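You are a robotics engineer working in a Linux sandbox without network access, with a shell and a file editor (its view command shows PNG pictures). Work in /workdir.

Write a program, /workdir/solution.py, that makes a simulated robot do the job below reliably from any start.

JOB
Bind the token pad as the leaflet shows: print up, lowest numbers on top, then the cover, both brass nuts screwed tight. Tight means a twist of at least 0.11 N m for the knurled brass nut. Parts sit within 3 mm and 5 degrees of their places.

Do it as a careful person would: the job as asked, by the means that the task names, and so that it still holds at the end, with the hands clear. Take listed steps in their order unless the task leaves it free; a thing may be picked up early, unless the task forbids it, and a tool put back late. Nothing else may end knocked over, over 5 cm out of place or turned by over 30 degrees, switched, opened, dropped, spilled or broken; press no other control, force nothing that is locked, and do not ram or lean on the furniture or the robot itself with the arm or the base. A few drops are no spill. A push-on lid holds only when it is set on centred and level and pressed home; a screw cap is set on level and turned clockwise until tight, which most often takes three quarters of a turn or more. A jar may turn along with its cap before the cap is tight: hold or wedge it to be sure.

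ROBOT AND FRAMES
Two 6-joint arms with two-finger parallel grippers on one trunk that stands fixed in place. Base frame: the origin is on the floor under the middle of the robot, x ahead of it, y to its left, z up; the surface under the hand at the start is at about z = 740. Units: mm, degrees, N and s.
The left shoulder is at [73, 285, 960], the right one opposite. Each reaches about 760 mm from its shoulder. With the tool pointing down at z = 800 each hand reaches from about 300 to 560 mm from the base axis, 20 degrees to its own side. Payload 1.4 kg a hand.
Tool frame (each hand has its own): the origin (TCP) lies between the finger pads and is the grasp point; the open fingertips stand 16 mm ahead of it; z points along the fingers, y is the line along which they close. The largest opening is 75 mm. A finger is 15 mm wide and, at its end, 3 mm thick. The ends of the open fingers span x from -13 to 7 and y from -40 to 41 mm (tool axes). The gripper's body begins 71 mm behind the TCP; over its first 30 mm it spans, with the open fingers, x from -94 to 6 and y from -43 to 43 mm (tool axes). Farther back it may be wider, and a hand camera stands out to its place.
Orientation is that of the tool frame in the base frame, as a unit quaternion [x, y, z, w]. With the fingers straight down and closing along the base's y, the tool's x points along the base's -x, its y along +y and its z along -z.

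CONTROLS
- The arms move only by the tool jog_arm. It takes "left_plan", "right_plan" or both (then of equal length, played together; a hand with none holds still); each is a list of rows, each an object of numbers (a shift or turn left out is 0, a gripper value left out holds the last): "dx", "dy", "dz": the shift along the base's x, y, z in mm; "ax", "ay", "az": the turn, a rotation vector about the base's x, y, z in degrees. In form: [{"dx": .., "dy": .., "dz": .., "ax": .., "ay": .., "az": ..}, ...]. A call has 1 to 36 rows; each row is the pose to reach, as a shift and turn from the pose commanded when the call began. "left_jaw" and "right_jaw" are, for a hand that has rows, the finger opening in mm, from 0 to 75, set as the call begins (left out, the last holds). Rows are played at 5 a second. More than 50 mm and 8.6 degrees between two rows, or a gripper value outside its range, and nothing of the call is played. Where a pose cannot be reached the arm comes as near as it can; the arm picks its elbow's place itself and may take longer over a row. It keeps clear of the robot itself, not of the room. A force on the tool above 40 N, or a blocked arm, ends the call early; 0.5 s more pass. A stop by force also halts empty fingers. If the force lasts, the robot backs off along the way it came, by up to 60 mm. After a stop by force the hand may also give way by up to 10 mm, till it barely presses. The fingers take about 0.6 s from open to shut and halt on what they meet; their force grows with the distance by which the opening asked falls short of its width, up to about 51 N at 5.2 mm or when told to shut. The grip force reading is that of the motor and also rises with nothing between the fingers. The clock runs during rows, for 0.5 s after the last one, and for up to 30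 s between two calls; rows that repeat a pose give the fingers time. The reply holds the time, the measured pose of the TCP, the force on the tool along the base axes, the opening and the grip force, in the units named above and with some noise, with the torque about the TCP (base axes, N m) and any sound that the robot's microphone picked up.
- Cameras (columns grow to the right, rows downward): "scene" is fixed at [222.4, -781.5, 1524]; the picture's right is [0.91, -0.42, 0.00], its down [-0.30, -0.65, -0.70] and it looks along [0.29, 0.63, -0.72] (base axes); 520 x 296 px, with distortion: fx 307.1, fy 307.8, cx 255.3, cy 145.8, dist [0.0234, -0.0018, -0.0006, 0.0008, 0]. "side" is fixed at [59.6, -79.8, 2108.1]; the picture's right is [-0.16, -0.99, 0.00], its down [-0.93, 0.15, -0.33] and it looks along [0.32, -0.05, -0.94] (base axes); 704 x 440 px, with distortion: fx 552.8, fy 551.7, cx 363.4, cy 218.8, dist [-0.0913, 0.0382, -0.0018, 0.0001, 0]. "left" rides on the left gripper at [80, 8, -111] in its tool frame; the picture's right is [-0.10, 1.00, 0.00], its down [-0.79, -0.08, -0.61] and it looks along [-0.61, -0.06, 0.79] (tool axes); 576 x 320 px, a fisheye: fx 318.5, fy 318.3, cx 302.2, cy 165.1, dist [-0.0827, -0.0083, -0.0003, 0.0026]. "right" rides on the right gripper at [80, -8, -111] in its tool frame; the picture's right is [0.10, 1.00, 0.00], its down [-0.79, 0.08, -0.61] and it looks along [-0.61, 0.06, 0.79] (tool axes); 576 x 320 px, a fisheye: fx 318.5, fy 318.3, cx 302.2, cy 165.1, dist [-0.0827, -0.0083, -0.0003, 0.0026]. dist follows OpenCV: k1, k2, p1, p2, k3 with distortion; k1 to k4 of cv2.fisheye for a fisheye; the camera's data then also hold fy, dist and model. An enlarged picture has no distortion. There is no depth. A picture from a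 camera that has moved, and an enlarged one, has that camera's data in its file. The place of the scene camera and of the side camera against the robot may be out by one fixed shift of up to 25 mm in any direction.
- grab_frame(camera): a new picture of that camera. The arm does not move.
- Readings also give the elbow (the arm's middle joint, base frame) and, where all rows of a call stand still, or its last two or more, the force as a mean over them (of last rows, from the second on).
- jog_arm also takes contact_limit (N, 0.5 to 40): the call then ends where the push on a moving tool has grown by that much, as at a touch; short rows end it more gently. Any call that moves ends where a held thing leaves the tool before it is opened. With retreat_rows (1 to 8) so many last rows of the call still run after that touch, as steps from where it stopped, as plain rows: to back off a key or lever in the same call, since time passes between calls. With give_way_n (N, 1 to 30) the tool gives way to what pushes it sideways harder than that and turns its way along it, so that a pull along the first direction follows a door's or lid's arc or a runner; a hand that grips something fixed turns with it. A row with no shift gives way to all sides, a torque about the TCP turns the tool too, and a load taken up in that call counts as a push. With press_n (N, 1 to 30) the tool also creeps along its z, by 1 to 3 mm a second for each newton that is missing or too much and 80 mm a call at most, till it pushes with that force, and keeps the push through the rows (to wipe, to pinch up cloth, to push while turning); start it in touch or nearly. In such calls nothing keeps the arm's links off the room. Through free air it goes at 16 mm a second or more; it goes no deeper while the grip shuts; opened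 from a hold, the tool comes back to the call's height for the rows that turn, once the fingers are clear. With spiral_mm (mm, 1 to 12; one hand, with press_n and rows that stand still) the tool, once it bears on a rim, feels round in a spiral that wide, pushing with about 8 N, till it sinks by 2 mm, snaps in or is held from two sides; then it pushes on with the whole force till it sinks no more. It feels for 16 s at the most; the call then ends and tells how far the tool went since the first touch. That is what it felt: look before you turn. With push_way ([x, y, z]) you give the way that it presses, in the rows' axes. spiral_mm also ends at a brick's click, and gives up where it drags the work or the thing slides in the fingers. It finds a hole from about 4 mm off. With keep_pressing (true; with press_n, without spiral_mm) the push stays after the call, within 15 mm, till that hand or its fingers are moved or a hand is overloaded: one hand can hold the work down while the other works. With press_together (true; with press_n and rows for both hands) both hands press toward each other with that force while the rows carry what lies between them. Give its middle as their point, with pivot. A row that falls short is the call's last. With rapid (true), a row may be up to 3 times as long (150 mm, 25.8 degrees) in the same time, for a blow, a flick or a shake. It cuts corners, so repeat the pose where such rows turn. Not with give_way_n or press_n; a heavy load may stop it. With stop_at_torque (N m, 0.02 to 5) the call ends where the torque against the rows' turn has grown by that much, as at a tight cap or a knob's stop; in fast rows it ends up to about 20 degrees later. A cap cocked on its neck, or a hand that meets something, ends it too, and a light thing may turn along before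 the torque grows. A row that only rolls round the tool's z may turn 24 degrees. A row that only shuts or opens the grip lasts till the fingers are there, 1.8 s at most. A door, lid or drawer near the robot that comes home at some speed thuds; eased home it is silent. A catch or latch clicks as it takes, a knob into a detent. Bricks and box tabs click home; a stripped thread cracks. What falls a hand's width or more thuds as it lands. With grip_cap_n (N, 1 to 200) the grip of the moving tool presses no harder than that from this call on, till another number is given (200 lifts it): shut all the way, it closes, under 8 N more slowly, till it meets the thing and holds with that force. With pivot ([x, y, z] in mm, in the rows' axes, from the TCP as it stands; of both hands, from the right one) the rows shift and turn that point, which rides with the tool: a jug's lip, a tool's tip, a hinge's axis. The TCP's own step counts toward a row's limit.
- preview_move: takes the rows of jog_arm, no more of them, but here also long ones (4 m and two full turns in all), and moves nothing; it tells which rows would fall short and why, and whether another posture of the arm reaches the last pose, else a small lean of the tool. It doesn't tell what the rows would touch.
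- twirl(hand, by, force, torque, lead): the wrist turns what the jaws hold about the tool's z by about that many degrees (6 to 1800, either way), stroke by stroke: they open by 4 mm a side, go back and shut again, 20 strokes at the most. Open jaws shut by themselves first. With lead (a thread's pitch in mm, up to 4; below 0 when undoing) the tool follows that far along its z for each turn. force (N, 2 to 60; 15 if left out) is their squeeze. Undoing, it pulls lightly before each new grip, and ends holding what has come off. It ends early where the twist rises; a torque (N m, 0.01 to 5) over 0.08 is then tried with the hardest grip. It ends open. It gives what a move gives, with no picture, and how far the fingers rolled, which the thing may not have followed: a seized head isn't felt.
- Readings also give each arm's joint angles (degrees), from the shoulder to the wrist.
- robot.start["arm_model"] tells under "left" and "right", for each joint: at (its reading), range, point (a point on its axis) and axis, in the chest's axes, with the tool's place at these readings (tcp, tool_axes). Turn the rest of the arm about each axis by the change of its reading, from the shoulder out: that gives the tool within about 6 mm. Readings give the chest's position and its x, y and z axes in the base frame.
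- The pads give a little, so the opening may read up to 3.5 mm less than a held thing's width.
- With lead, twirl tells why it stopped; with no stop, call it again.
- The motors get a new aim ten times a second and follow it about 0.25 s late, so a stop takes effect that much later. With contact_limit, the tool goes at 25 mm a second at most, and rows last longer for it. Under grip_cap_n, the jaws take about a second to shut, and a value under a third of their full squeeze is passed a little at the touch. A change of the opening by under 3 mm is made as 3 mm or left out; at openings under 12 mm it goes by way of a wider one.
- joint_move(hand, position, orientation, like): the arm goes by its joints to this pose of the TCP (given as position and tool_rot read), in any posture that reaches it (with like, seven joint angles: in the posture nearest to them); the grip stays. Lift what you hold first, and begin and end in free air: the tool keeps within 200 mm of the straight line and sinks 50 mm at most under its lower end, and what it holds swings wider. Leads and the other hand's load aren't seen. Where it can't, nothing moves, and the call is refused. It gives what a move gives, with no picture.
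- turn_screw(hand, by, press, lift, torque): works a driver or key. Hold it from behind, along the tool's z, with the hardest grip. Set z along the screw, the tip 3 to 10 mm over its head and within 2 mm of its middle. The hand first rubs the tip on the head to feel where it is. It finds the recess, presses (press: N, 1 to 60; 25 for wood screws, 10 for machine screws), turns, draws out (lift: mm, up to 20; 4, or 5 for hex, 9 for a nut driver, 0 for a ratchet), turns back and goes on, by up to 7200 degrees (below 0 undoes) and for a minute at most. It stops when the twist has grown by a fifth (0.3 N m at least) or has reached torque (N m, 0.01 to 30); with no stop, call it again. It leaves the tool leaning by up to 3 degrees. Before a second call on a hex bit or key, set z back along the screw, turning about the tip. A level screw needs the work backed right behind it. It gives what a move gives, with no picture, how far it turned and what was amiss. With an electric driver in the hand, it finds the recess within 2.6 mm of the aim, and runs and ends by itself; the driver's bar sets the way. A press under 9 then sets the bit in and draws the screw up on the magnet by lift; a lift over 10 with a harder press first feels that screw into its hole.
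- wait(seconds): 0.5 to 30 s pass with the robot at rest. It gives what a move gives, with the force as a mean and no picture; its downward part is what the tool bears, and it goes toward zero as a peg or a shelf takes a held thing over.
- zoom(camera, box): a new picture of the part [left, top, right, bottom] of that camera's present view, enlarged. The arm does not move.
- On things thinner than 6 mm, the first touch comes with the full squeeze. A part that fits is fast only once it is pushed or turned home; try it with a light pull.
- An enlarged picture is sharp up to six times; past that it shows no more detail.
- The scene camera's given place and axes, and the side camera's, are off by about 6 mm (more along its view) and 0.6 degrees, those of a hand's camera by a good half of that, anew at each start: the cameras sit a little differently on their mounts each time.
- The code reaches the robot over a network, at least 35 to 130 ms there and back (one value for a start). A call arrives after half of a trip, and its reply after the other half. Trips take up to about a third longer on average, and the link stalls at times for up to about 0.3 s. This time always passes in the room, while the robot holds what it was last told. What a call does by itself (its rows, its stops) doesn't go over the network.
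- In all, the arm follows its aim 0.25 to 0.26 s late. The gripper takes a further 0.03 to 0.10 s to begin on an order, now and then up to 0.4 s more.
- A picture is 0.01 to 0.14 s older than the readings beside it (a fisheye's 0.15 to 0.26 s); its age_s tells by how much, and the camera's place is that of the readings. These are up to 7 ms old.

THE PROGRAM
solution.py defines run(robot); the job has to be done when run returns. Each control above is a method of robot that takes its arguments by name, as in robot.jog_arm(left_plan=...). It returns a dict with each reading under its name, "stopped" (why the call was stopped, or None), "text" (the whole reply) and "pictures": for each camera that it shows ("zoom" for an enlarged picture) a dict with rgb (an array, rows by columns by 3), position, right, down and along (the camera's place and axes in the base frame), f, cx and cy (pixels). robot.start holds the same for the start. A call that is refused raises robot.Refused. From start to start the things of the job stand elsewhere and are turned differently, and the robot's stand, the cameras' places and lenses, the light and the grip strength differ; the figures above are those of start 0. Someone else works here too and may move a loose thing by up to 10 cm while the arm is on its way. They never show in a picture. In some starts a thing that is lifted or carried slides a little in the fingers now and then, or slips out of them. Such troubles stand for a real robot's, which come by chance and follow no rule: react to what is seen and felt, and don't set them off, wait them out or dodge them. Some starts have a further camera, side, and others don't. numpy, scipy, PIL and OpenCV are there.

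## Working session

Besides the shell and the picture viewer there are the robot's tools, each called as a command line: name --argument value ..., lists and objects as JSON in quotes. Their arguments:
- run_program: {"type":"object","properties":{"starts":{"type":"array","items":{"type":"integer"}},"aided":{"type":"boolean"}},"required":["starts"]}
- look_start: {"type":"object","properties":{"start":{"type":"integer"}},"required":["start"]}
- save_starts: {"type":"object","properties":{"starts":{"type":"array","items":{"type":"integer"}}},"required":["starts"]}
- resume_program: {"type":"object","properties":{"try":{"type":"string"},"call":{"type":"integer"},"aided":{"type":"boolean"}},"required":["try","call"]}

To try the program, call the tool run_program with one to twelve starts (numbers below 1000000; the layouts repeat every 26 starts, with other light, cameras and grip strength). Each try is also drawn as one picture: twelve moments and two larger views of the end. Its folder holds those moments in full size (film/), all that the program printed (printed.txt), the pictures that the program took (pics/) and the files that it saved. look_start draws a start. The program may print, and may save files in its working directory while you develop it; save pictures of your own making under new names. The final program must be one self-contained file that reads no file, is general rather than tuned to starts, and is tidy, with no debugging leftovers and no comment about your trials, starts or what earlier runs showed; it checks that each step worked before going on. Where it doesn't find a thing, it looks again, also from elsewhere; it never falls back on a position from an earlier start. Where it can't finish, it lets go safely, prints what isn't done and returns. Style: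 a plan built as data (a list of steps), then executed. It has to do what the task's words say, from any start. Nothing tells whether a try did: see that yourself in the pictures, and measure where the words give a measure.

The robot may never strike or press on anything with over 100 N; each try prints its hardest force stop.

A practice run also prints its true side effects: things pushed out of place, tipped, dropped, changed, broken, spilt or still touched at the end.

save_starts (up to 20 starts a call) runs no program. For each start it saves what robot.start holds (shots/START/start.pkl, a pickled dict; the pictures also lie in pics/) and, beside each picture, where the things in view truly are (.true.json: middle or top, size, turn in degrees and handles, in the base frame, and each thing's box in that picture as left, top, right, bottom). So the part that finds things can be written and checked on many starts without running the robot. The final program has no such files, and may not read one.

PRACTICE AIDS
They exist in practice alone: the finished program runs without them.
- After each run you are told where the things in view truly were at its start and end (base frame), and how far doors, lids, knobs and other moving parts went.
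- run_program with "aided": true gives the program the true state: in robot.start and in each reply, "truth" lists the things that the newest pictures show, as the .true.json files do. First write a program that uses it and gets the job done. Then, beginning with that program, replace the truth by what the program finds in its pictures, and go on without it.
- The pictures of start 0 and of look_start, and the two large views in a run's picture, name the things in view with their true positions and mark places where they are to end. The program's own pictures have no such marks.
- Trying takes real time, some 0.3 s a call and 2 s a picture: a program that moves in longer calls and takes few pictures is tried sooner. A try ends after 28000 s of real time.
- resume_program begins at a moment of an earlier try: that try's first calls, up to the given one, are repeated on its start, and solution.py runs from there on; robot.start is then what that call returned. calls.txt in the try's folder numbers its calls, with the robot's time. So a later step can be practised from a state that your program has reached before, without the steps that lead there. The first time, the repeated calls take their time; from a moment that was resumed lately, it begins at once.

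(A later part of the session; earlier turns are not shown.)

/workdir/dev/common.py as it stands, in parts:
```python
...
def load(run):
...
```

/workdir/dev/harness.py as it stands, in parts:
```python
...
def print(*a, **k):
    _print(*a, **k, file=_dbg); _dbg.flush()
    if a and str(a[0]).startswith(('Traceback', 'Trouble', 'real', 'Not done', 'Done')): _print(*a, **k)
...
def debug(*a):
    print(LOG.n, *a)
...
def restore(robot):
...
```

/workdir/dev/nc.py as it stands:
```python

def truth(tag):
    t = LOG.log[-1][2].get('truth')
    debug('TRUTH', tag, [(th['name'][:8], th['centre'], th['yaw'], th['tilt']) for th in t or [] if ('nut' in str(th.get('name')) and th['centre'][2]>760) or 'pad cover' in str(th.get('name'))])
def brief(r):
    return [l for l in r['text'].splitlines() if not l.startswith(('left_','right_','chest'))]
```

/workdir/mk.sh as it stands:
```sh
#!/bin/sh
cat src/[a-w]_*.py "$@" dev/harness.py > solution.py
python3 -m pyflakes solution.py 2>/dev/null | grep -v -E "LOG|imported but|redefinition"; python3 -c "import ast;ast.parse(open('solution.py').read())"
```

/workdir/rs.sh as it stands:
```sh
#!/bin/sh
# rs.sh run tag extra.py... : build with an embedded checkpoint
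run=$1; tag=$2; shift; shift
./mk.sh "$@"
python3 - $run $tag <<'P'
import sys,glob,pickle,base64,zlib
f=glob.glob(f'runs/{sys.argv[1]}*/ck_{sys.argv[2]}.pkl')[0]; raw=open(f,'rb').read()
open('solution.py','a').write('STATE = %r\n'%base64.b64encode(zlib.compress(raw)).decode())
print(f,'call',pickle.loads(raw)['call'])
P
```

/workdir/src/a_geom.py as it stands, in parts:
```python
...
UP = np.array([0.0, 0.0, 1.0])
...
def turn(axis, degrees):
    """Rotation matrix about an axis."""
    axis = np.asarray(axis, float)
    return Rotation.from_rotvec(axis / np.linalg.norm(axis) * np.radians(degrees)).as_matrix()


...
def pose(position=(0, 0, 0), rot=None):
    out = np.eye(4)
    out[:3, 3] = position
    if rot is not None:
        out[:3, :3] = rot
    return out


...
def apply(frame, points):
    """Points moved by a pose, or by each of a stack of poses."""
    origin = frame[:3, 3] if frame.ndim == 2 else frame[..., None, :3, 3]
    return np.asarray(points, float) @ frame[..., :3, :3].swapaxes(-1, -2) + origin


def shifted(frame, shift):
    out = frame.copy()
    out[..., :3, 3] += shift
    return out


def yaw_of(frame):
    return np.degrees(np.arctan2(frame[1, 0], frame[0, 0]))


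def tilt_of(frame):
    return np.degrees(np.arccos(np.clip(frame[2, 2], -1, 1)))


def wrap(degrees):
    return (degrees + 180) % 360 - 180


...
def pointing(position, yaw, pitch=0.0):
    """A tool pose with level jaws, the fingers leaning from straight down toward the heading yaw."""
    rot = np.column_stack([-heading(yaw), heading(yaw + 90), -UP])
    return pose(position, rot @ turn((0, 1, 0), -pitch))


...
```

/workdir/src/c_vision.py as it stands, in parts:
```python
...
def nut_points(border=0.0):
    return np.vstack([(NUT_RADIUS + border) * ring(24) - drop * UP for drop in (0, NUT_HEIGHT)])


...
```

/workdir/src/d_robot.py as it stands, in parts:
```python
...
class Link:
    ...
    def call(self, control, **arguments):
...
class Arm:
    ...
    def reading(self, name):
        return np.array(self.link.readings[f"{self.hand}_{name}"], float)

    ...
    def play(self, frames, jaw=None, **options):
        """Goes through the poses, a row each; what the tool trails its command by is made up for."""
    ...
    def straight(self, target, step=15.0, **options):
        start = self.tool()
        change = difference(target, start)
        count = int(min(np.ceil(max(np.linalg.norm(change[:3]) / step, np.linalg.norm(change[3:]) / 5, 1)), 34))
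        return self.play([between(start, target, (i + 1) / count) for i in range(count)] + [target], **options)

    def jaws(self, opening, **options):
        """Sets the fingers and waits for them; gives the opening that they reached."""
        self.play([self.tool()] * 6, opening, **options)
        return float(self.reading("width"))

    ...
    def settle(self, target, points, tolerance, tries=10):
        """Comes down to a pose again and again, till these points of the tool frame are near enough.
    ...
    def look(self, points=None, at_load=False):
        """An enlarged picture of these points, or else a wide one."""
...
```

```bash
cd /workdir && grep -v -E "settle| round" runs/027_start4/dbg.txt | cut -c1-330 | head -60
```

```text
1 stroke 0 95 None ['time: 637.0', "right joints allow a turn about the tool's z of: [30.0, -210.0]"] [-0.14  2.32 -0.93] roll 83.8 [-0.1 -0.4  8. ] [-0.18  0.11  0.05] 21.1
5 TRUTH open [('red pad ', [315.0, -134.0, 785.0], -129.0, 0), ('knurled ', [361.0, -105.0, 798.0], -144.0, 0)]
10 shut [-0.46 -0.06 -1.08] 21.1
11 stroke 1 190 None ['time: 671.8', "right joints allow a turn about the tool's z of: [30.0, -210.0]"] [ 0.45 -0.07 -2.7 ] roll 83.7 [ 1.3 -1.1  9.8] [-0.11  0.11  0.07] 21.1
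15 TRUTH open [('red pad ', [315.0, -134.0, 785.0], -129.0, 0), ('knurled ', [361.0, -104.0, 797.0], 26.0, 0)]
19 shut [-1.38  0.11 -4.09] 20.4
20 stroke 2 190 None ['time: 700.9', "right joints allow a turn about the tool's z of: [30.0, -210.0]"] [ 0.61 -0.92 -2.86] roll 84.0 [ 0.7 -0.9  9. ] [-0.22  0.16  0.05] 20.0
24 TRUTH open [('red pad ', [315.0, -134.0, 785.0], -129.0, 0), ('knurled ', [361.0, -104.0, 797.0], -172.0, 0)]
28 shut [-0.87  0.4  -2.95] 20.4
29 stroke 3 190 None ['time: 731.6', "right joints allow a turn about the tool's z of: [30.0, -210.0]"] [ 0.78 -1.03 -2.2 ] roll 83.7 [-0.1 -1.5  9. ] [-0.15  0.02  0.07] 20.0
33 TRUTH open [('red pad ', [315.0, -134.0, 785.0], -129.0, 0), ('knurled ', [361.0, -104.0, 796.0], 7.0, 0)]
37 shut [-1.77 -0.07 -1.64] 20.7
38 stroke 4 190 None ['time: 763.1', "right joints allow a turn about the tool's z of: [30.0, -210.0]"] [ 0.93 -0.81 -2.87] roll 84.0 [ 0.8 -0.8  8.1] [-0.2   0.08  0.  ] 20.0
43 TRUTH open [('red pad ', [314.0, -134.0, 785.0], -129.0, 0), ('knurled ', [360.0, -104.0, 796.0], -173.0, 0)]
48 shut [-0.21  0.05 -1.79] 20.7
49 stroke 5 190 None ['time: 799.6', "right joints allow a turn about the tool's z of: [30.0, -210.0]"] [ 0.33 -0.38 -2.34] roll 84.1 [ 0.7 -1.2  8.8] [-0.21  0.14  0.04] 20.0
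53 TRUTH open [('red pad ', [314.0, -134.0, 785.0], -129.0, 0), ('knurled ', [360.0, -104.0, 795.0], 6.0, 0)]
57 shut [-0.54  0.34 -2.09] 20.7
58 stroke 6 190 None ['time: 831.7', "right joints allow a turn about the tool's z of: [30.0, -210.0]"] [ 0.33  0.13 -2.45] roll 84.0 [ 1.  -1.   8.9] [-0.21  0.16  0.08] 20.0
62 TRUTH open [('red pad ', [314.0, -133.0, 785.0], -129.0, 0), ('knurled ', [360.0, -104.0, 795.0], -174.0, 0)]
66 shut [-0.36  0.17 -2.6 ] 20.7
67 stroke 7 190 None ['time: 863.0', "right joints allow a turn about the tool's z of: [30.0, -210.0]"] [ 0.81 -0.71 -2.64] roll 83.9 [ 0.3 -0.3  7.7] [-0.18  0.03  0.1 ] 20.0
71 TRUTH open [('red pad ', [314.0, -133.0, 785.0], -129.0, 0), ('knurled ', [360.0, -103.0, 794.0], 6.0, 0)]
74 shut [-1.1  -0.04 -2.03] 20.7
75 stroke 8 190 None ['time: 891.7', "right joints allow a turn about the tool's z of: [30.0, -210.0]"] [ 0.8  -0.56 -2.75] roll 83.7 [-0.5 -0.1  8.9] [-0.19  0.15  0.03] 20.0
79 TRUTH open [('red pad ', [314.0, -132.0, 785.0], -129.0, 0), ('knurled ', [360.0, -103.0, 794.0], -174.0, 0)]
82 shut [-0.33 -0.15 -0.95] 20.7
83 stroke 9 190 None ['time: 920.4', "right joints allow a turn about the tool's z of: [30.0, -210.0]"] [ 0.33  0.16 -2.78] roll 84.1 [ 0.3 -0.7  7.1] [-0.14  0.04  0.05] 20.0
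87 TRUTH open [('red pad ', [314.0, -132.0, 785.0], -129.0, 0), ('knurled ', [360.0, -103.0, 793.0], 10.0, 0)]
90 shut [-1.12  0.81 -2.  ] 20.4
91 stroke 10 190 None ['time: 949.4', "right joints allow a turn about the tool's z of: [30.0, -210.0]"] [ 1.18 -2.12 -2.4 ] roll 84.4 [-0.3 -0.8  8.3] [-0.19  0.09  0.07] 20.0
95 TRUTH open [('red pad ', [314.0, -132.0, 785.0], -129.0, 0), ('knurled ', [360.0, -102.0, 793.0], -174.0, 0)]
98 shut [-0.25 -0.09 -0.38] 20.7
99 stroke 11 190 None ['time: 977.9', "right joints allow a turn about the tool's z of: [30.0, -210.0]"] [ 0.21  0.36 -2.79] roll 84.1 [ 0.  -0.3  7.5] [-0.13  0.04  0.01] 20.0
103 TRUTH open [('red pad ', [314.0, -131.0, 785.0], -129.0, 0), ('knurled ', [360.0, -102.0, 792.0], 5.0, 0)]
108 shut [-1.55 -0.33 -2.6 ] 20.7
109 STOPPED stopped in row 11 (right hand): the torque grew by the amount asked; the commanded pose is now the measured one
109 stroke 12 190 stopped in row 11 (right hand): the torque grew by the amount asked; the commanded pose is now the measured one ['time: 1007.9', "right joints allow a turn about the tool's z of: [150.0, -90.0]", 'stopped in row 11 (right hand): the torque grew by the amount asked; the commanded pose is now the measured one'] [
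111 TRUTH end [('red pad ', [314.0, -133.0, 785.0], -129.0, 0), ('knurled ', [360.0, -103.0, 792.0], -52.0, 0)]
112 CHECKPOINT seated 527
real 505 calls 112
```

```bash
cd /workdir && grep -E "^109" runs/027_start4/dbg.txt | tail -1 | cut -c320-; sed -n 500,527p runs/027_start4/calls.txt | tr '\n' ';'; cat > dev/n3.py <<'E'
def run(robot):
    b = restore(robot); arm=b.arms[1]
    def state(tag):
        r=b.link.call('wait', seconds=0.6)
        debug(tag, 'roll', arm.reading('joint angles')[-1], arm.tool()[:3,3], arm.reading('wrist_force'), arm.reading('moment'), arm.reading('width'), arm.reading('grip_force'), brief(r)[1:])
    state('begin')
    arm.jaws(0, grip_cap_n=200); state('hard')
    centre=arm.tool()[:3,3]
    for k in range(16):
        tool = arm.tool(); y0 = yaw_of(tool) + 180
        st = arm.play([pointing(tool[:3,3], y0 - 2*(i+1)) for i in range(3)], press_n=10)
        debug(st, brief(b.link.readings)[2:]); state(k)
        if k%3==2:
            arm.look(apply(pose(centre-12*UP), nut_points(14)), at_load=True); truth('')
E
./rs.sh 027_start4 seated dev/nc.py dev/n3.py
```

```text
red one'] [ 1.88  0.06 -0.04] roll -26.5 [ 0.8  1.  -0.9] [-0.04 -0.04 -0.04] 20.0
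500 929.0 s jog_arm;501 930.0 s wait;502 930.1 s zoom;503 934.5 s jog_arm;504 938.9 s jog_arm;505 942.0 s jog_arm;506 949.4 s jog_arm;507 951.4 s jog_arm;508 957.7 s jog_arm;509 958.8 s wait;510 958.8 s zoom;511 963.2 s jog_arm;512 966.2 s jog_arm;513 969.4 s jog_arm;514 977.9 s jog_arm;515 979.9 s jog_arm;516 986.2 s jog_arm;517 987.3 s wait;518 987.3 s zoom;519 991.8 s jog_arm;520 994.7 s jog_arm;521 997.7 s jog_arm;522 1000.6 s jog_arm;523 1003.6 s jog_arm;524 1007.9 s jog_arm;525 1009.0 s wait;526 1009.0 s zoom;527 1010.1 s wait;runs/027_start4/ck_seated.pkl call 527
```

resume_program --try "027_start4" --call 527 --aided true

```text
start 4: the program ran to its end; ended at 1057 s after 45 calls; force stops 0; side effects: vr pad nut1 is still touched; picture: runs/028_start4/film.png
truly, at the start (base frame, mm): back board middle [306.0, -128.0, 767.0], turned -129.0 degrees; blue token wad middle [628.0, 156.0, 745.0], turned -88.0 degrees; green token wad middle [553.0, -471.0, 745.0], turned 143.0 degrees; yellow token wad middle [435.0, 115.0, 745.0], turned 90.0 degrees; pink token wad middle [576.0, -175.0, 745.0], turned 118.0 degrees; red pad cover middle [610.0, -10.0, 755.0], turned -90.0 degrees; knurled brass nut middle [457.0, 386.0, 745.0], turned 126.0 degrees; knurled brass nut middle [457.0, -80.0, 745.0], turned -7.0 degrees
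truly, at the end (base frame, mm): back board middle [337.0, -40.0, 767.0], turned 148.0 degrees; pink token wad middle [337.0, -40.0, 779.0], turned 148.0 degrees; red pad cover middle [337.0, -40.0, 785.0], turned 148.0 degrees; knurled brass nut middle [457.0, 386.0, 745.0], turned 126.0 degrees; knurled brass nut middle [372.0, -82.0, 792.0], turned -146.0 degrees; cover rest middle [610.0, -10.0, 747.0], turned -90.0 degrees; leaflet middle [826.0, -119.0, 873.0], turned -88.0 degrees
real 90 calls 45
```

```bash
cd /workdir && grep -v -E "settle| round|None \[\]" runs/028_start4/dbg.txt | cut -c1-230 | head -60
```

```text
1 begin roll -26.5 [359.45 -94.94 804.16] [0.1 0.1 0.9] [-0.08  0.02 -0.01] 20.0 16.7 []
3 hard roll -26.5 [359.36 -94.85 804.17] [ 0.9  0.2 -0.1] [-0.02  0.04 -0.01] 19.2 59.0 []
5 0 roll -22.7 [359.93 -95.23 803.02] [-2.1 -1.6  5.4] [-0.07  0.04  0.1 ] 19.2 59.1 []
7 1 roll -17.7 [360.1  -94.28 802.73] [0.1 0.4 9.1] [-0.1   0.11  0.15] 19.2 58.9 []
9 2 roll -12.8 [360.14 -94.71 802.54] [-2.1  0.  11.6] [-0.14  0.08  0.2 ] 19.2 59.3 []
11 TRUTH  [('red pad ', [312.0, -127.0, 785.0], -135.0, 0), ('knurled ', [361.0, -103.0, 792.0], -67.0, 0)]
13 3 roll -6.5 [360.22 -93.31 802.55] [-2.3  0.1 10.2] [-0.18  0.1   0.14] 19.2 59.0 []
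15 4 roll -1.8 [360.3  -92.37 802.29] [-1.3  0.6 11.6] [-0.25  0.15  0.23] 19.2 59.0 []
17 5 roll 3.7 [360.75 -91.39 802.06] [-0.4  1.3 14. ] [-0.25  0.06  0.21] 19.2 59.2 []
19 TRUTH  [('red pad ', [307.0, -107.0, 785.0], -152.0, 0), ('knurled ', [361.0, -98.0, 792.0], -85.0, 0)]
21 6 roll 9.6 [361.26 -90.   802.08] [-2.1  0.4 13. ] [-0.12 -0.02  0.17] 19.2 59.0 []
23 7 roll 15.6 [361.58 -88.2  802.22] [-0.3  0.6 12.4] [-0.16  0.03  0.09] 19.2 59.7 []
25 8 roll 21.0 [362.48 -86.54 802.24] [ 0.5  0.2 13.1] [-0.12  0.04  0.14] 19.2 59.3 []
27 TRUTH  [('red pad ', [308.0, -84.0, 785.0], -170.0, 1), ('knurled ', [362.0, -92.0, 792.0], -104.0, 1)]
29 9 roll 26.2 [363.06 -85.14 802.23] [-0.6 -0.1 11.7] [-0.11  0.05  0.16] 19.2 58.8 []
31 10 roll 32.0 [364.4  -83.63 802.24] [ 1.5  1.3 12.9] [-0.17  0.03  0.16] 19.2 58.5 []
33 11 roll 37.7 [365.54 -82.08 802.14] [ 0.3  0.2 11.4] [-0.1   0.04  0.13] 19.2 59.2 []
35 TRUTH  [('red pad ', [317.0, -62.0, 785.0], 172.0, 1), ('knurled ', [365.0, -87.0, 792.0], -122.0, 1)]
37 12 roll 43.4 [366.87 -80.57 802.1 ] [-0.1  2.2 11.5] [-0.13  0.05  0.09] 19.2 58.8 []
39 13 roll 48.9 [368.47 -79.5  801.94] [ 0.6  1.2 11.2] [-0.13  0.03  0.12] 19.2 59.3 []
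41 14 roll 54.9 [369.97 -78.37 801.96] [ 0.5  0.8 12.8] [-0.13  0.04  0.13] 19.2 59.1 []
43 TRUTH  [('red pad ', [331.0, -44.0, 785.0], 154.0, 0), ('knurled ', [370.0, -83.0, 792.0], -140.0, 0)]
45 15 roll 60.5 [370.95 -77.68 801.75] [ 0.9  1.2 11.9] [-0.13  0.07  0.18] 19.2 59.0 []
real 90 calls 45
```

```bash
cd /workdir && cat > dev/n3.py <<'E'
def run(robot):
    b = restore(robot); arm=b.arms[1]
    def state(tag):
        m=[]
        for _ in range(6):
            r=b.link.call('wait', seconds=0.5); m.append(arm.reading('moment'))
        debug(tag, 'roll', arm.reading('joint angles')[-1], arm.tool()[:3,3], arm.reading('wrist_force'), np.mean(m,0).round(3)*100, np.std(m,0)*100, arm.reading('width'), arm.reading('grip_force'), brief(r)[1:])
    state('begin')
    arm.jaws(0, grip_cap_n=200); state('hard')
    centre=arm.tool()[:3,3]
    arm.play([arm.tool()]*10, press_n=27); state('pressed')
    for k in range(9):
        tool = arm.tool(); y0 = yaw_of(tool) + 180
        st = arm.play([pointing(tool[:3,3], y0 - 2*(i+1)) for i in range(3)], press_n=27)
        debug(st, brief(b.link.readings)[2:]); state(k)
        arm.look(apply(pose(centre-12*UP), nut_points(14)), at_load=True); truth('')
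E
./rs.sh 027_start4 seated dev/nc.py dev/n3.py
```

```text
runs/027_start4/ck_seated.pkl call 527
```

resume_program --try "027_start4" --call 527 --aided true

```text
start 4: the program ran to its end; ended at 1110 s after 101 calls; force stops 0; side effects: vr pad nut1 is still touched; picture: runs/029_start4/film.png
truly, at the start (base frame, mm): back board middle [306.0, -128.0, 767.0], turned -129.0 degrees; blue token wad middle [628.0, 156.0, 745.0], turned -88.0 degrees; green token wad middle [553.0, -471.0, 745.0], turned 143.0 degrees; yellow token wad middle [435.0, 115.0, 745.0], turned 90.0 degrees; pink token wad middle [576.0, -175.0, 745.0], turned 118.0 degrees; red pad cover middle [610.0, -10.0, 755.0], turned -90.0 degrees; knurled brass nut middle [457.0, 386.0, 745.0], turned 126.0 degrees; knurled brass nut middle [457.0, -80.0, 745.0], turned -7.0 degrees
truly, at the end (base frame, mm): back board middle [310.0, -99.0, 767.0], turned -157.0 degrees; blue token wad middle [311.0, -98.0, 749.0], turned -158.0 degrees; green token wad middle [310.0, -98.0, 759.0], turned -157.0 degrees; yellow token wad middle [310.0, -98.0, 769.0], turned -157.0 degrees; pink token wad middle [310.0, -98.0, 779.0], turned -157.0 degrees; red pad cover middle [310.0, -98.0, 785.0], turned -157.0 degrees; knurled brass nut middle [457.0, 386.0, 745.0], turned 126.0 degrees; knurled brass nut middle [365.0, -94.0, 792.0], turned -103.0 degrees; cover rest middle [610.0, -10.0, 747.0], turned -90.0 degrees
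real 182 calls 101
```

```bash
cd /workdir && grep -v -E "settle| round|None \[\]" runs/029_start4/dbg.txt | cut -c1-230 | head -60
```

```text
6 begin roll -26.5 [359.45 -94.94 804.16] [ 1.   1.  -0.2] [-5.8  3.  -1.2] [1.95 2.31 1.34] 20.0 16.8 []
13 hard roll -26.5 [359.36 -94.85 804.17] [-0.1 -0.6  0. ] [1.  5.2 0. ] [2.08 1.21 1.91] 19.2 59.3 []
20 pressed roll -26.5 [360.45 -94.86 801.17] [-2.7 -2.2 23.2] [ 3.  50.  -0.8] [2.58 1.63 2.03] 19.2 58.8 []
27 0 roll -22.5 [361.16 -95.05 800.54] [-0.9 -0.6 26.2] [-1.5 52.7 16. ] [2.06 2.56 1.63] 19.2 59.2 []
29 TRUTH  [('red pad ', [315.0, -132.0, 785.0], -129.0, 0), ('knurled ', [362.0, -103.0, 792.0], -56.0, 0)]
36 1 roll -17.4 [361.89 -95.14 799.99] [-0.1 -0.4 26.4] [-12.7  43.2  16.5] [2.75 1.46 3.1 ] 19.2 58.7 []
38 TRUTH  [('red pad ', [315.0, -132.0, 785.0], -130.0, 0), ('knurled ', [362.0, -104.0, 792.0], -62.0, 0)]
45 2 roll -12.6 [362.75 -95.46 799.84] [-2.7 -1.5 27.3] [-16.   36.5  20. ] [5.   3.95 3.16] 19.2 59.1 []
47 TRUTH  [('red pad ', [316.0, -131.0, 785.0], -131.0, 0), ('knurled ', [363.0, -104.0, 792.0], -67.0, 0)]
54 3 roll -7.2 [363.45 -95.19 799.95] [-2.6 -1.9 28.8] [-17.2  34.   23.8] [1.57 2.58 4.71] 19.2 59.1 []
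56 TRUTH  [('red pad ', [316.0, -129.0, 785.0], -133.0, 0), ('knurled ', [364.0, -103.0, 792.0], -73.0, 0)]
63 4 roll -2.0 [363.77 -94.78 799.85] [-1.4 -0.1 28.7] [-20.5  31.5  25.3] [1.8  2.87 5.65] 19.2 59.1 []
65 TRUTH  [('red pad ', [315.0, -127.0, 785.0], -135.0, 0), ('knurled ', [364.0, -103.0, 792.0], -79.0, 0)]
72 5 roll 3.4 [363.94 -93.4  799.59] [-2.2 -1.1 27.8] [-26.2  23.5  21.8] [2.41 1.61 5.3 ] 19.2 59.2 []
74 TRUTH  [('red pad ', [313.0, -120.0, 785.0], -141.0, 0), ('knurled ', [364.0, -101.0, 792.0], -85.0, 0)]
81 6 roll 9.1 [364.33 -91.66 799.36] [-0.8  0.2 28.3] [-32.3  24.5  23.5] [1.7  1.38 4.75] 19.2 59.0 []
83 TRUTH  [('red pad ', [311.0, -113.0, 785.0], -146.0, 0), ('knurled ', [364.0, -99.0, 792.0], -91.0, 0)]
90 7 roll 14.4 [364.5  -90.18 799.28] [-0.8 -0.7 28.7] [-32.7  26.7  22.3] [2.13 3.59 4.57] 19.2 59.2 []
92 TRUTH  [('red pad ', [311.0, -106.0, 785.0], -152.0, 0), ('knurled ', [364.0, -97.0, 792.0], -97.0, 0)]
99 8 roll 20.0 [365.21 -88.12 798.83] [-0.8 -0.8 27.9] [-36.2  27.8  22.8] [1.95 2.41 4.52] 19.2 58.8 []
101 TRUTH  [('red pad ', [310.0, -98.0, 785.0], -157.0, 0), ('knurled ', [365.0, -94.0, 792.0], -103.0, 0)]
real 182 calls 101
```

```bash
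cd /workdir && cat > dev/n3.py <<'E'
def run(robot):
    b = restore(robot); arm=b.arms[1]
    def state(tag):
        m=[]
        for _ in range(6):
            r=b.link.call('wait', seconds=0.5); m.append(arm.reading('moment'))
        debug(tag, 'roll', arm.reading('joint angles')[-1], arm.tool()[:3,3], arm.reading('wrist_force'), np.mean(m,0).round(3)*100, arm.reading('width'), brief(r)[1:])
    def see():
        arm.look(apply(pose(centre-12*UP), nut_points(14)), at_load=True); truth('')
    def roll(by, **o):
        tool = arm.tool(); y0 = yaw_of(tool) + 180; n=int(abs(by)/2)
        st = arm.play([pointing(tool[:3,3], y0 - by*(i+1)/n) for i in range(n)], **o); state(f'roll {by} {o} {str(st)[:20]}')
    centre=arm.tool()[:3,3]
    arm.jaws(0, grip_cap_n=200)
    arm.play([arm.tool()]*10, press_n=27); state('pressed')
    roll(30, press_n=27, stop_at_torque=0.1); see()
    arm.play([arm.tool()]*10, press_n=27); state('pressed')
    roll(30, press_n=27, stop_at_torque=0.15); see()
    arm.play([arm.tool()]*10, press_n=27); state('pressed')
    roll(30, press_n=27, stop_at_torque=0.2); see()
    arm.play([arm.tool()]*10, press_n=1); state('eased')
    arm.play([shifted(arm.tool(),6*UP)]*4); state('eased')
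    arm.jaws(40); see()
    arm.straight(shifted(arm.tool(),6*UP),2)
    roll(20); roll(-20); roll(20); roll(-20)
    arm.straight(pointing(centre, yaw_of(arm.tool())+180),2)
    arm.jaws(0); see()
    arm.play([arm.tool()]*10, press_n=27); state('pressed')
    for k in range(5):
        roll(-6, press_n=27); see()
E
./rs.sh 027_start4 seated dev/nc.py dev/n3.py
```

```text
runs/027_start4/ck_seated.pkl call 527
```

resume_program --try "027_start4" --call 527 --aided true

```text
start 4: the program ran to its end; ended at 1176 s after 151 calls; force stops 0; side effects: vr pad nut1 is still touched; picture: runs/030_start4/film.png
truly, at the start (base frame, mm): back board middle [306.0, -128.0, 767.0], turned -129.0 degrees; blue token wad middle [628.0, 156.0, 745.0], turned -88.0 degrees; green token wad middle [553.0, -471.0, 745.0], turned 143.0 degrees; yellow token wad middle [435.0, 115.0, 745.0], turned 90.0 degrees; pink token wad middle [576.0, -175.0, 745.0], turned 118.0 degrees; red pad cover middle [610.0, -10.0, 755.0], turned -90.0 degrees; knurled brass nut middle [457.0, 386.0, 745.0], turned 126.0 degrees; knurled brass nut middle [457.0, -80.0, 745.0], turned -7.0 degrees
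truly, at the end (base frame, mm): back board middle [325.0, -138.0, 767.0], turned -125.0 degrees; blue token wad middle [325.0, -137.0, 749.0], turned -125.0 degrees; green token wad middle [324.0, -137.0, 759.0], turned -125.0 degrees; yellow token wad middle [325.0, -137.0, 769.0], turned -125.0 degrees; pink token wad middle [324.0, -137.0, 779.0], turned -125.0 degrees; red pad cover middle [324.0, -138.0, 785.0], turned -125.0 degrees; knurled brass nut middle [457.0, 386.0, 745.0], turned 126.0 degrees; knurled brass nut middle [368.0, -105.0, 792.0], turned -28.0 degrees; cover rest middle [610.0, -10.0, 747.0], turned -90.0 degrees; leaflet middle [826.0, -119.0, 873.0], turned -88.0 degrees
real 238 calls 151
```

```bash
cd /workdir && grep -v -E "settle| round|STOPPED" runs/030_start4/dbg.txt | cut -c1-200 | head -60
```

```text
8 pressed roll -26.5 [360.35 -94.97 800.87] [-2.7 -1.5 23.6] [ 3.8 51.   0.7] 19.2 []
15 roll 30 {'press_n': 27, 'stop_at_torque': 0.1} stopped in row 4 (ri roll -23.8 [360.05 -95.89 804.19] [ 0.2 -0.4  0.4] [-12.3   8.5   2.3] 19.2 []
17 TRUTH  [('red pad ', [315.0, -134.0, 786.0], -129.0, 0), ('knurled ', [361.0, -104.0, 793.0], -55.0, 0)]
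24 pressed roll -23.7 [360.84 -95.71 800.75] [-3.3 -2.1 23.2] [ 5.2 49.8  2. ] 19.2 []
31 roll 30 {'press_n': 27, 'stop_at_torque': 0.15} stopped in row 3 (ri roll -23.8 [360.94 -96.35 803.7 ] [1.2 0.7 0.3] [-10.8   6.8   1. ] 19.2 []
33 TRUTH  [('red pad ', [316.0, -135.0, 785.0], -128.0, 0), ('knurled ', [362.0, -105.0, 792.0], -55.0, 0)]
40 pressed roll -23.7 [361.44 -96.28 800.57] [-2.9 -3.1 23.9] [ 2.3 45.8 -0.8] 19.2 []
47 roll 30 {'press_n': 27, 'stop_at_torque': 0.2} stopped in row 3 (ri roll -23.4 [361.96 -96.61 803.61] [-0.8  1.  -0.3] [-11.    8.    1.8] 19.2 []
49 TRUTH  [('red pad ', [318.0, -136.0, 785.0], -127.0, 0), ('knurled ', [363.0, -105.0, 792.0], -56.0, 0)]
56 eased roll -23.4 [362.15 -96.8  803.51] [0.  0.4 3.4] [-1.  14.7  2.3] 19.2 []
63 eased roll -23.5 [362.15 -97.09 803.92] [0.2 0.8 2.3] [2.3 5.3 1.2] 19.2 []
66 TRUTH  [('red pad ', [318.0, -136.0, 785.0], -127.0, 0), ('knurled ', [363.0, -105.0, 792.0], -56.0, 0)]
74 roll 20 {} None roll -5.7 [360.24 -96.04 806.71] [-0.8  0.1 -0.1] [-0.5  0.2 -0.2] 40.3 []
81 roll -20 {} None roll -23.2 [362.72 -97.29 805.65] [ 1.6  1.4 -0.4] [-1.8  0.5 -1.3] 40.3 []
88 roll 20 {} None roll -5.7 [360.93 -94.86 808.06] [-1.1 -0.5  0.3] [ 0.  -1.7  2.5] 40.3 []
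95 roll -20 {} None roll -23.3 [362.13 -97.3  805.96] [ 0.4  1.  -0.3] [-1.5  0.2 -1.5] 40.3 []
99 TRUTH  [('red pad ', [317.0, -136.0, 785.0], -126.0, 0), ('knurled ', [362.0, -104.0, 792.0], -55.0, 0)]
106 pressed roll -23.1 [361.25 -94.66 801.47] [-3.2 -2.3 23.4] [-2.7 39.5  3.8] 19.2 []
113 roll -6 {'press_n': 27} None roll -26.9 [361.85 -94.25 801.04] [-1.8 -1.3 26.7] [ -9.2  37.7 -20.3] 19.2 []
115 TRUTH  [('red pad ', [319.0, -136.0, 785.0], -126.0, 0), ('knurled ', [363.0, -104.0, 792.0], -53.0, 0)]
122 roll -6 {'press_n': 27} None roll -32.3 [362.86 -94.16 800.77] [-1.2  0.2 28.2] [ -9.8  46.7 -18.3] 19.2 []
124 TRUTH  [('red pad ', [320.0, -137.0, 785.0], -125.0, 0), ('knurled ', [364.0, -104.0, 792.0], -47.0, 0)]
131 roll -6 {'press_n': 27} None roll -37.8 [363.99 -94.65 800.51] [-1.   0.  27.7] [ -6.   47.5 -16.2] 19.2 []
133 TRUTH  [('red pad ', [322.0, -137.0, 785.0], -125.0, 0), ('knurled ', [366.0, -105.0, 792.0], -41.0, 0)]
140 roll -6 {'press_n': 27} None roll -43.8 [365.24 -94.89 800.41] [-1.2  0.6 27.6] [-11.   56.2 -14.2] 19.2 []
142 TRUTH  [('red pad ', [323.0, -137.0, 785.0], -125.0, 0), ('knurled ', [367.0, -105.0, 792.0], -35.0, 0)]
149 roll -6 {'press_n': 27} None roll -49.4 [366.85 -95.09 800.24] [-2.9 -1.8 27.5] [ -9.2  52.2 -13.8] 19.2 []
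151 TRUTH  [('red pad ', [324.0, -138.0, 785.0], -125.0, 0), ('knurled ', [368.0, -105.0, 792.0], -28.0, 0)]
real 238 calls 151
```

```bash
cd /workdir && cat > dev/n3.py <<'E'
def run(robot):
    b = restore(robot); arm=b.arms[1]
    def state(tag):
        m=[arm.reading('moment')]
        for _ in range(3):
            r=b.link.call('wait', seconds=0.5); m.append(arm.reading('moment'))
        arm.look(apply(pose(centre-12*UP), nut_points(14)), at_load=True)
        t={th['name'][:3]:th for th in LOG.log[-1][2]['truth'] if th['centre'][2]>780}
        debug(tag, 'roll', arm.reading('joint angles')[-1], arm.tool()[:3,3], round(180-tilt_of(arm.tool()),1), arm.reading('wrist_force'), np.mean(m,0).round(3)*100, 'pad', t['red']['centre'][:2], t['red']['yaw'], 'REL', wrap(t['knu']['yaw']-t['red']['yaw']))
    def roll(by, **o):
        tool = arm.tool(); n=max(int(abs(by)/3),1)
        st = arm.play([pose(tool[:3,3], turn(UP,-by*(i+1)/n)@tool[:3,:3]) for i in range(n)], **o); state(f'roll {by} {o} {str(st)[:20]}')
    centre=arm.tool()[:3,3]
    arm.jaws(40)
    y=yaw_of(arm.tool())+180
    arm.settle(pointing((*centre[:2], 797.5+16-4.5), y), [[0,0,12]], 0.8, 4)
    arm.jaws(0, grip_cap_n=200); state('shut')
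    for k in range(5): roll(-12, press_n=5)
    for k in range(6): roll(12, press_n=5)
    arm.play([arm.tool()]*10, press_n=27); state('pressed')
    for k in range(5): roll(9, press_n=27)
    for k in range(8): roll(-12, press_n=27)
E
./rs.sh 027_start4 seated dev/nc.py dev/n3.py
```

```text
runs/027_start4/ck_seated.pkl call 527
```

resume_program --try "027_start4" --call 527 --aided true

```text
start 4: the program ran to its end; ended at 1163 s after 158 calls; force stops 0; side effects: vr pad nut1 is still touched; picture: runs/031_start4/film.png
truly, at the start (base frame, mm): back board middle [306.0, -128.0, 767.0], turned -129.0 degrees; blue token wad middle [628.0, 156.0, 745.0], turned -88.0 degrees; green token wad middle [553.0, -471.0, 745.0], turned 143.0 degrees; yellow token wad middle [435.0, 115.0, 745.0], turned 90.0 degrees; pink token wad middle [576.0, -175.0, 745.0], turned 118.0 degrees; red pad cover middle [610.0, -10.0, 755.0], turned -90.0 degrees; knurled brass nut middle [457.0, 386.0, 745.0], turned 126.0 degrees; knurled brass nut middle [457.0, -80.0, 745.0], turned -7.0 degrees
truly, at the end (base frame, mm): back board middle [316.0, -93.0, 767.0], turned -162.0 degrees; blue token wad middle [317.0, -93.0, 749.0], turned -162.0 degrees; green token wad middle [317.0, -93.0, 759.0], turned -162.0 degrees; yellow token wad middle [317.0, -93.0, 769.0], turned -162.0 degrees; pink token wad middle [317.0, -93.0, 779.0], turned -162.0 degrees; red pad cover middle [316.0, -93.0, 785.0], turned -162.0 degrees; knurled brass nut middle [457.0, 386.0, 745.0], turned 126.0 degrees; knurled brass nut middle [371.0, -93.0, 792.0], turned -14.0 degrees; cover rest middle [610.0, -10.0, 747.0], turned -90.0 degrees; leaflet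 middle [826.0, -119.0, 873.0], turned -88.0 degrees
real 275 calls 158
```

```bash
cd /workdir && grep -v -E "settle| round|STOPPED" runs/031_start4/dbg.txt | cut -c1-200 | head -60
```

```text
8 shut roll -26.5 [359.85 -94.84 809.86] 0.6 [0.6 0.3 0.2] [-3.8  1.   0.8] pad [314.0, -133.0] -129.0 REL 77.0
14 roll -12 {'press_n': 5} None roll -36.4 [360.89 -94.38 809.49] 0.6 [0.6 1.  5.7] [  4.8   4.  -10.2] pad [319.0, -138.0] -123.0 REL 81.0
20 roll -12 {'press_n': 5} None roll -47.4 [360.55 -94.24 808.93] 0.6 [0.8 0.2 7.6] [  6.5  13.2 -10.5] pad [319.0, -138.0] -123.0 REL 93.0
26 roll -12 {'press_n': 5} None roll -58.3 [360.55 -94.27 808.84] 0.6 [1.7 1.5 8.4] [ 2.8 26.5 -9.3] pad [320.0, -138.0] -123.0 REL 105.0
32 roll -12 {'press_n': 5} None roll -70.0 [360.48 -94.66 808.77] 0.5 [-0.4  0.7  8.7] [-0.8 23.5 -9.5] pad [320.0, -139.0] -123.0 REL 117.0
38 roll -12 {'press_n': 5} None roll -81.5 [361.11 -95.22 808.81] 0.5 [0.1 1.1 9.3] [ 3.2 16.  -9.5] pad [321.0, -139.0] -123.0 REL 129.0
44 roll 12 {'press_n': 5} None roll -71.3 [361.22 -95.45 808.67] 0.8 [-1.5 -0.8  7.4] [-3.  26.5  4.7] pad [321.0, -139.0] -123.0 REL 119.0
50 roll 12 {'press_n': 5} None roll -60.0 [361.98 -95.4  808.6 ] 1.0 [-1.9 -0.4  6.7] [-0.8  6.8  4.5] pad [321.0, -138.0] -123.0 REL 107.0
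56 roll 12 {'press_n': 5} None roll -49.2 [362.25 -95.4  808.51] 1.2 [-0.7 -0.7  7.6] [-4.  18.2  7.8] pad [321.0, -138.0] -123.0 REL 96.0
62 roll 12 {'press_n': 5} None roll -38.9 [362.76 -95.69 808.43] 1.2 [-1.  -0.9  8.8] [-3.2 16.7 13.8] pad [321.0, -138.0] -123.0 REL 84.0
68 roll 12 {'press_n': 5} None roll -28.0 [362.11 -95.   808.55] 1.3 [-1.6 -0.6  7.6] [ 1.7 12.2 14.8] pad [318.0, -135.0] -127.0 REL 77.0
74 roll 12 {'press_n': 5} None roll -16.9 [361.97 -94.19 808.47] 1.2 [-1.2 -0.1  7.9] [-14.5   1.5  10.5] pad [313.0, -126.0] -135.0 REL 72.0
80 pressed roll -16.7 [362.69 -93.7  805.99] 1.0 [-2.8 -2.3 23.7] [-10.3  28.5  10.3] pad [314.0, -126.0] -136.0 REL 73.0
86 roll 9 {'press_n': 27} None roll -9.6 [363.22 -93.92 805.82] 1.2 [-0.2  0.2 26.9] [-11.3  33.5  26.2] pad [314.0, -126.0] -136.0 REL 65.0
92 roll 9 {'press_n': 27} None roll -2.0 [364.04 -93.9  806.02] 1.0 [-2.4 -1.5 27.3] [-14.5  27.8  29.2] pad [313.0, -124.0] -138.0 REL 59.0
98 roll 9 {'press_n': 27} None roll 6.5 [363.85 -91.7  805.47] 0.9 [-0.5  0.  27.2] [-20.   25.5  31. ] pad [310.0, -113.0] -146.0 REL 58.0
104 roll 9 {'press_n': 27} None roll 14.2 [364.17 -89.26 805.08] 1.6 [-1.2 -0.9 27.4] [-22.5  21.2  27.8] pad [309.0, -102.0] -155.0 REL 58.0
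110 roll 9 {'press_n': 27} None roll 22.6 [364.51 -86.45 804.49] 2.6 [-1.1 -2.4 27.2] [-21.2  19.2  27. ] pad [309.0, -90.0] -164.0 REL 58.0
116 roll -12 {'press_n': 27} None roll 15.6 [364.46 -84.48 804.15] 3.3 [-2.7 -1.2 28.2] [-29.3  27.2 -25. ] pad [310.0, -90.0] -163.0 REL 61.0
122 roll -12 {'press_n': 27} None roll 4.7 [364.77 -83.79 804.14] 3.2 [-2.8 -1.5 27.7] [-17.   27.5 -21.5] pad [310.0, -91.0] -162.0 REL 73.0
128 roll -12 {'press_n': 27} None roll -6.4 [365.44 -83.56 803.94] 2.9 [ 0.2 -0.1 27.5] [-10.8  34.5 -16.5] pad [311.0, -91.0] -162.0 REL 86.0
134 roll -12 {'press_n': 27} None roll -17.4 [366.22 -83.92 803.74] 2.9 [-2.6  0.5 28.3] [ -5.3  37.  -12.8] pad [311.0, -91.0] -162.0 REL 99.0
140 roll -12 {'press_n': 27} None roll -27.9 [366.57 -84.   803.58] 2.6 [-1.3  1.2 28.4] [-2.8 42.  -8.2] pad [312.0, -92.0] -161.0 REL 110.0
146 roll -12 {'press_n': 27} None roll -38.9 [366.85 -83.6  803.25] 2.3 [-2.4  2.3 27.8] [  3.   51.8 -12.2] pad [313.0, -92.0] -161.0 REL 122.0
152 roll -12 {'press_n': 27} None roll -49.8 [367.26 -83.77 802.83] 2.6 [-2.   1.1 28.1] [-11.2  64.5 -10.3] pad [315.0, -92.0] -162.0 REL 135.0
158 roll -12 {'press_n': 27} None roll -61.2 [368.32 -83.79 802.62] 2.6 [-4.9  0.6 28.6] [-10.   63.8  -8.2] pad [316.0, -93.0] -162.0 REL 148.0
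real 275 calls 158
```

```bash
cd /workdir && cat dev/common.py | head -40; cat > dev/t_fr.py <<'E'
import sys,pickle; sys.path.insert(0,'dev')
import numpy as np
exec(open('src/a_geom.py').read())
import matplotlib; matplotlib.use('Agg'); import matplotlib.pyplot as plt
E
python3 -c "import matplotlib; print(matplotlib.__version__)"; python3 - <<'E'
import pickle
L=pickle.load(open('runs/020_start8/log.pkl','rb'))
print(len(L)); print(L[1][2]['text'][-700:]); print([ (i,l[2].get('stopped')) for i,l in enumerate(L) if l[2].get('stopped')])
print(set(k for l in L for k in l[2]))
E
```

```text
import pickle, json, glob, os, sys
def lib(*names):
    g={}
    for n in names: exec(compile(open(f'/workdir/src/{n}.py').read(),f'src/{n}.py','exec'),g)
    return g
def shot(s):
    d=pickle.load(open(f'/workdir/shots/{s}/start.pkl','rb'))
    T={}
    for f in glob.glob(f'/workdir/shots/{s}/pics/*.true.json'):
        for t in json.load(open(f))['things']: T[(t['name'],tuple(t['centre']))]=t
    return d,list(T.values())
def load(run):
    import cv2
    d=glob.glob(f'/workdir/runs/{run}*')[0]
    L=pickle.load(open(d+'/log.pkl','rb'))
    files=sorted([f for f in glob.glob(d+'/pics/*.png') if not os.path.basename(f).startswith('000_')], key=lambda f:int(os.path.basename(f).split('_')[0]))
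    ps=[p for n,k,r in L[1:] for c,p in r.get('pictures',{}).items()]
    if len(ps)!=len(files): print('picture count differs',len(ps),len(files))
    for p,f in zip(ps[::-1],files[::-1]): p['file']=f
    for c,p in L[0][2]['pictures'].items(): p['file']=d+f'/pics/000_{c}.png'
    return L
def pic(L,n,cam=None):
    import cv2
    ps=L[n][2]['pictures']; p=dict(ps[cam] if cam else list(ps.values())[0])
    p['rgb']=cv2.imread(p['file'])[:,:,::-1].copy()
    return p
359
00.4]
left_tool_rot: [-0.168, 0.968, 0.032, 0.186]
left_wrist_force: [0.7, 1.0, 0.3]
left_moment: [-0.03, -0.01, -0.04]
left_width: 75.1
left_grip_force: 0.1
left_joint angles: [-20.1, 2.3, 0.0, 97.8, 58.2, 89.8, -0.4]
left_elbow: [89.1, 310.0, 1223.9]
right_position: [293.2, -263.0, 954.6]
right_tool_rot: [0.002, 1.0, 0.002, -0.003]
right_wrist_force: [-0.4, 1.2, 0.2]
right_moment: [0.0, 0.01, 0.0]
right_width: 75.1
right_grip_force: 0.2
right_joint angles: [7.4, 2.2, 0.0, 108.2, 69.9, 89.8, 7.6]
right_elbow: [90.0, -295.8, 1223.9]
left joints allow a turn about the tool's z of: [120.0, -120.0]
chest position: [0.1, 0.1, 960.1]
chest axes: [[1.0, 0.0, 0.0], [0.0, 1.0, 0.0], [0.0, 0.0, 1.0]]
[]
{'right_elbow', '2.93 times; it has an f, cx and cy of its own', '2.99 times; it has an f, cx and cy of its own', '3.21 times; it has an f, cx and cy of its own', '4.30 times; it has an f, cx and cy of its own', '3.28 times; it has an f, cx and cy of its own', '2.40 times; it has an f, cx and cy of its own', '3.74 times; it has an f, cx and cy of its own', '1.57 times; it has an f, cx and cy of its own', '2.18 times; it has an f, cx and cy of its own', 'marks', 'left_position', 'text', 'left_mean force', '1.37 times; it has an f, cx and cy of its own', '0.95 times; it has an f, cx and cy of its own', 'time', '1.95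 times; it has an f, cx and cy of its own', '2.89 times; it has an f, cx and cy of its own', '4.17 times; it has an f, cx and cy of its own', 'chest position', '1.63 times; it has an f, cx and cy of its own', 'rounds', 'right_joint angles', '1.31 times; it has an f, cx and cy of its own', 'pictures', '1.92 times; it has an f, cx and cy of its own', '2.49 times; it has an f, cx and cy of its own', '4.05 times; it has an f, cx and cy of its own', 'left_wrist_force', '1.97 times; it has an f, cx and cy of its own', '1.30 times; it has an f, cx and cy of its own', '1.51 times; it has an f, cx and cy of its own', 'right_width', '1.96 times; it has an f, cx and cy of its own', '1.39 times; it has an f, cx and cy of its own', '3.25 times; it has an f, cx and cy of its own', 'chest axes', '2.76 times; it has an f, cx and cy of its own', '1.44 times; it has an f, cx and cy of its own', '3.27 times; it has an f, cx and cy of its own', '1.12 times; it has an f, cx and cy of its own', 'arm_model', 'view', '2.74 times; it has an f, cx and cy of its own', '2.50 times; it has an f, cx and cy of its own', '6.32 times; it has an f, cx and cy of its own', 'right_wrist_force', '1.49 times; it has an f, cx and cy of its own', 'stopped', '1.84 times; it has an f, cx and cy of its own', '3.67 times; it has an f, cx and cy of its own', '3.32 times; it has an f, cx and cy of its own', '1.94 times; it has an f, cx and cy of its own', '2.87 times; it has an f, cx and cy of its own', 'right_position', 'left_joint angles', '3.16 times; it has an f, cx and cy of its own', '3.44 times; it has an f, cx and cy of its own', 'right_mean force', '1.68 times; it has an f, cx and cy of its own', 'right_moment', 'left_elbow', 'right_tool_rot', '2.41 times; it has an f, cx and cy of its own', '1.18 times; it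 has an f, cx and cy of its own', '3.13 times; it has an f, cx and cy of its own', '1.62 times; it has an f, cx and cy of its own', '2.79 times; it has an f, cx and cy of its own', '1.58 times; it has an f, cx and cy of its own', '1.56 times; it has an f, cx and cy of its own', 'left_moment', "left joints allow a turn about the tool's z of", 'fits', '6.75 times; it has an f, cx and cy of its own', 'right_grip_force', '2.68 times; it has an f, cx and cy of its own', '1.28 times; it has an f, cx and cy of its own', '1.59 times; it has an f, cx and cy of its own', '1.48 times; it has an f, cx and cy of its own', "right joints allow a turn about the tool's z of", '1.74 times; it has an f, cx and cy of its own', '1.85 times; it has an f, cx and cy of its own', '2.80 times; it has an f, cx and cy of its own', '1.05 times; it has an f, cx and cy of its own', '1.45 times; it has an f, cx and cy of its own', '3.08 times; it has an f, cx and cy of its own', '2.05 times; it has an f, cx and cy of its own', '1.08 times; it has an f, cx and cy of its own', '3.22 times; it has an f, cx and cy of its own', '4.19 times; it has an f, cx and cy of its own', '1.72 times; it has an f, cx and cy of its own', 'left_tool_rot', 'left_width', '1.40 times; it has an f, cx and cy of its own', '1.87 times; it has an f, cx and cy of its own', '2.06 times; it has an f, cx and cy of its own', '1.38 times; it has an f, cx and cy of its own', '1.66 times; it has an f, cx and cy of its own', '1.22 times; it has an f, cx and cy of its own', 'left_grip_force'}Traceback (most recent call last):
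  File "<string>", line 1, in <module>
    import matplotlib; print(matplotlib.__version__)
    ^^^^^^^^^^^^^^^^^
ModuleNotFoundError: No module named 'matplotlib'
```

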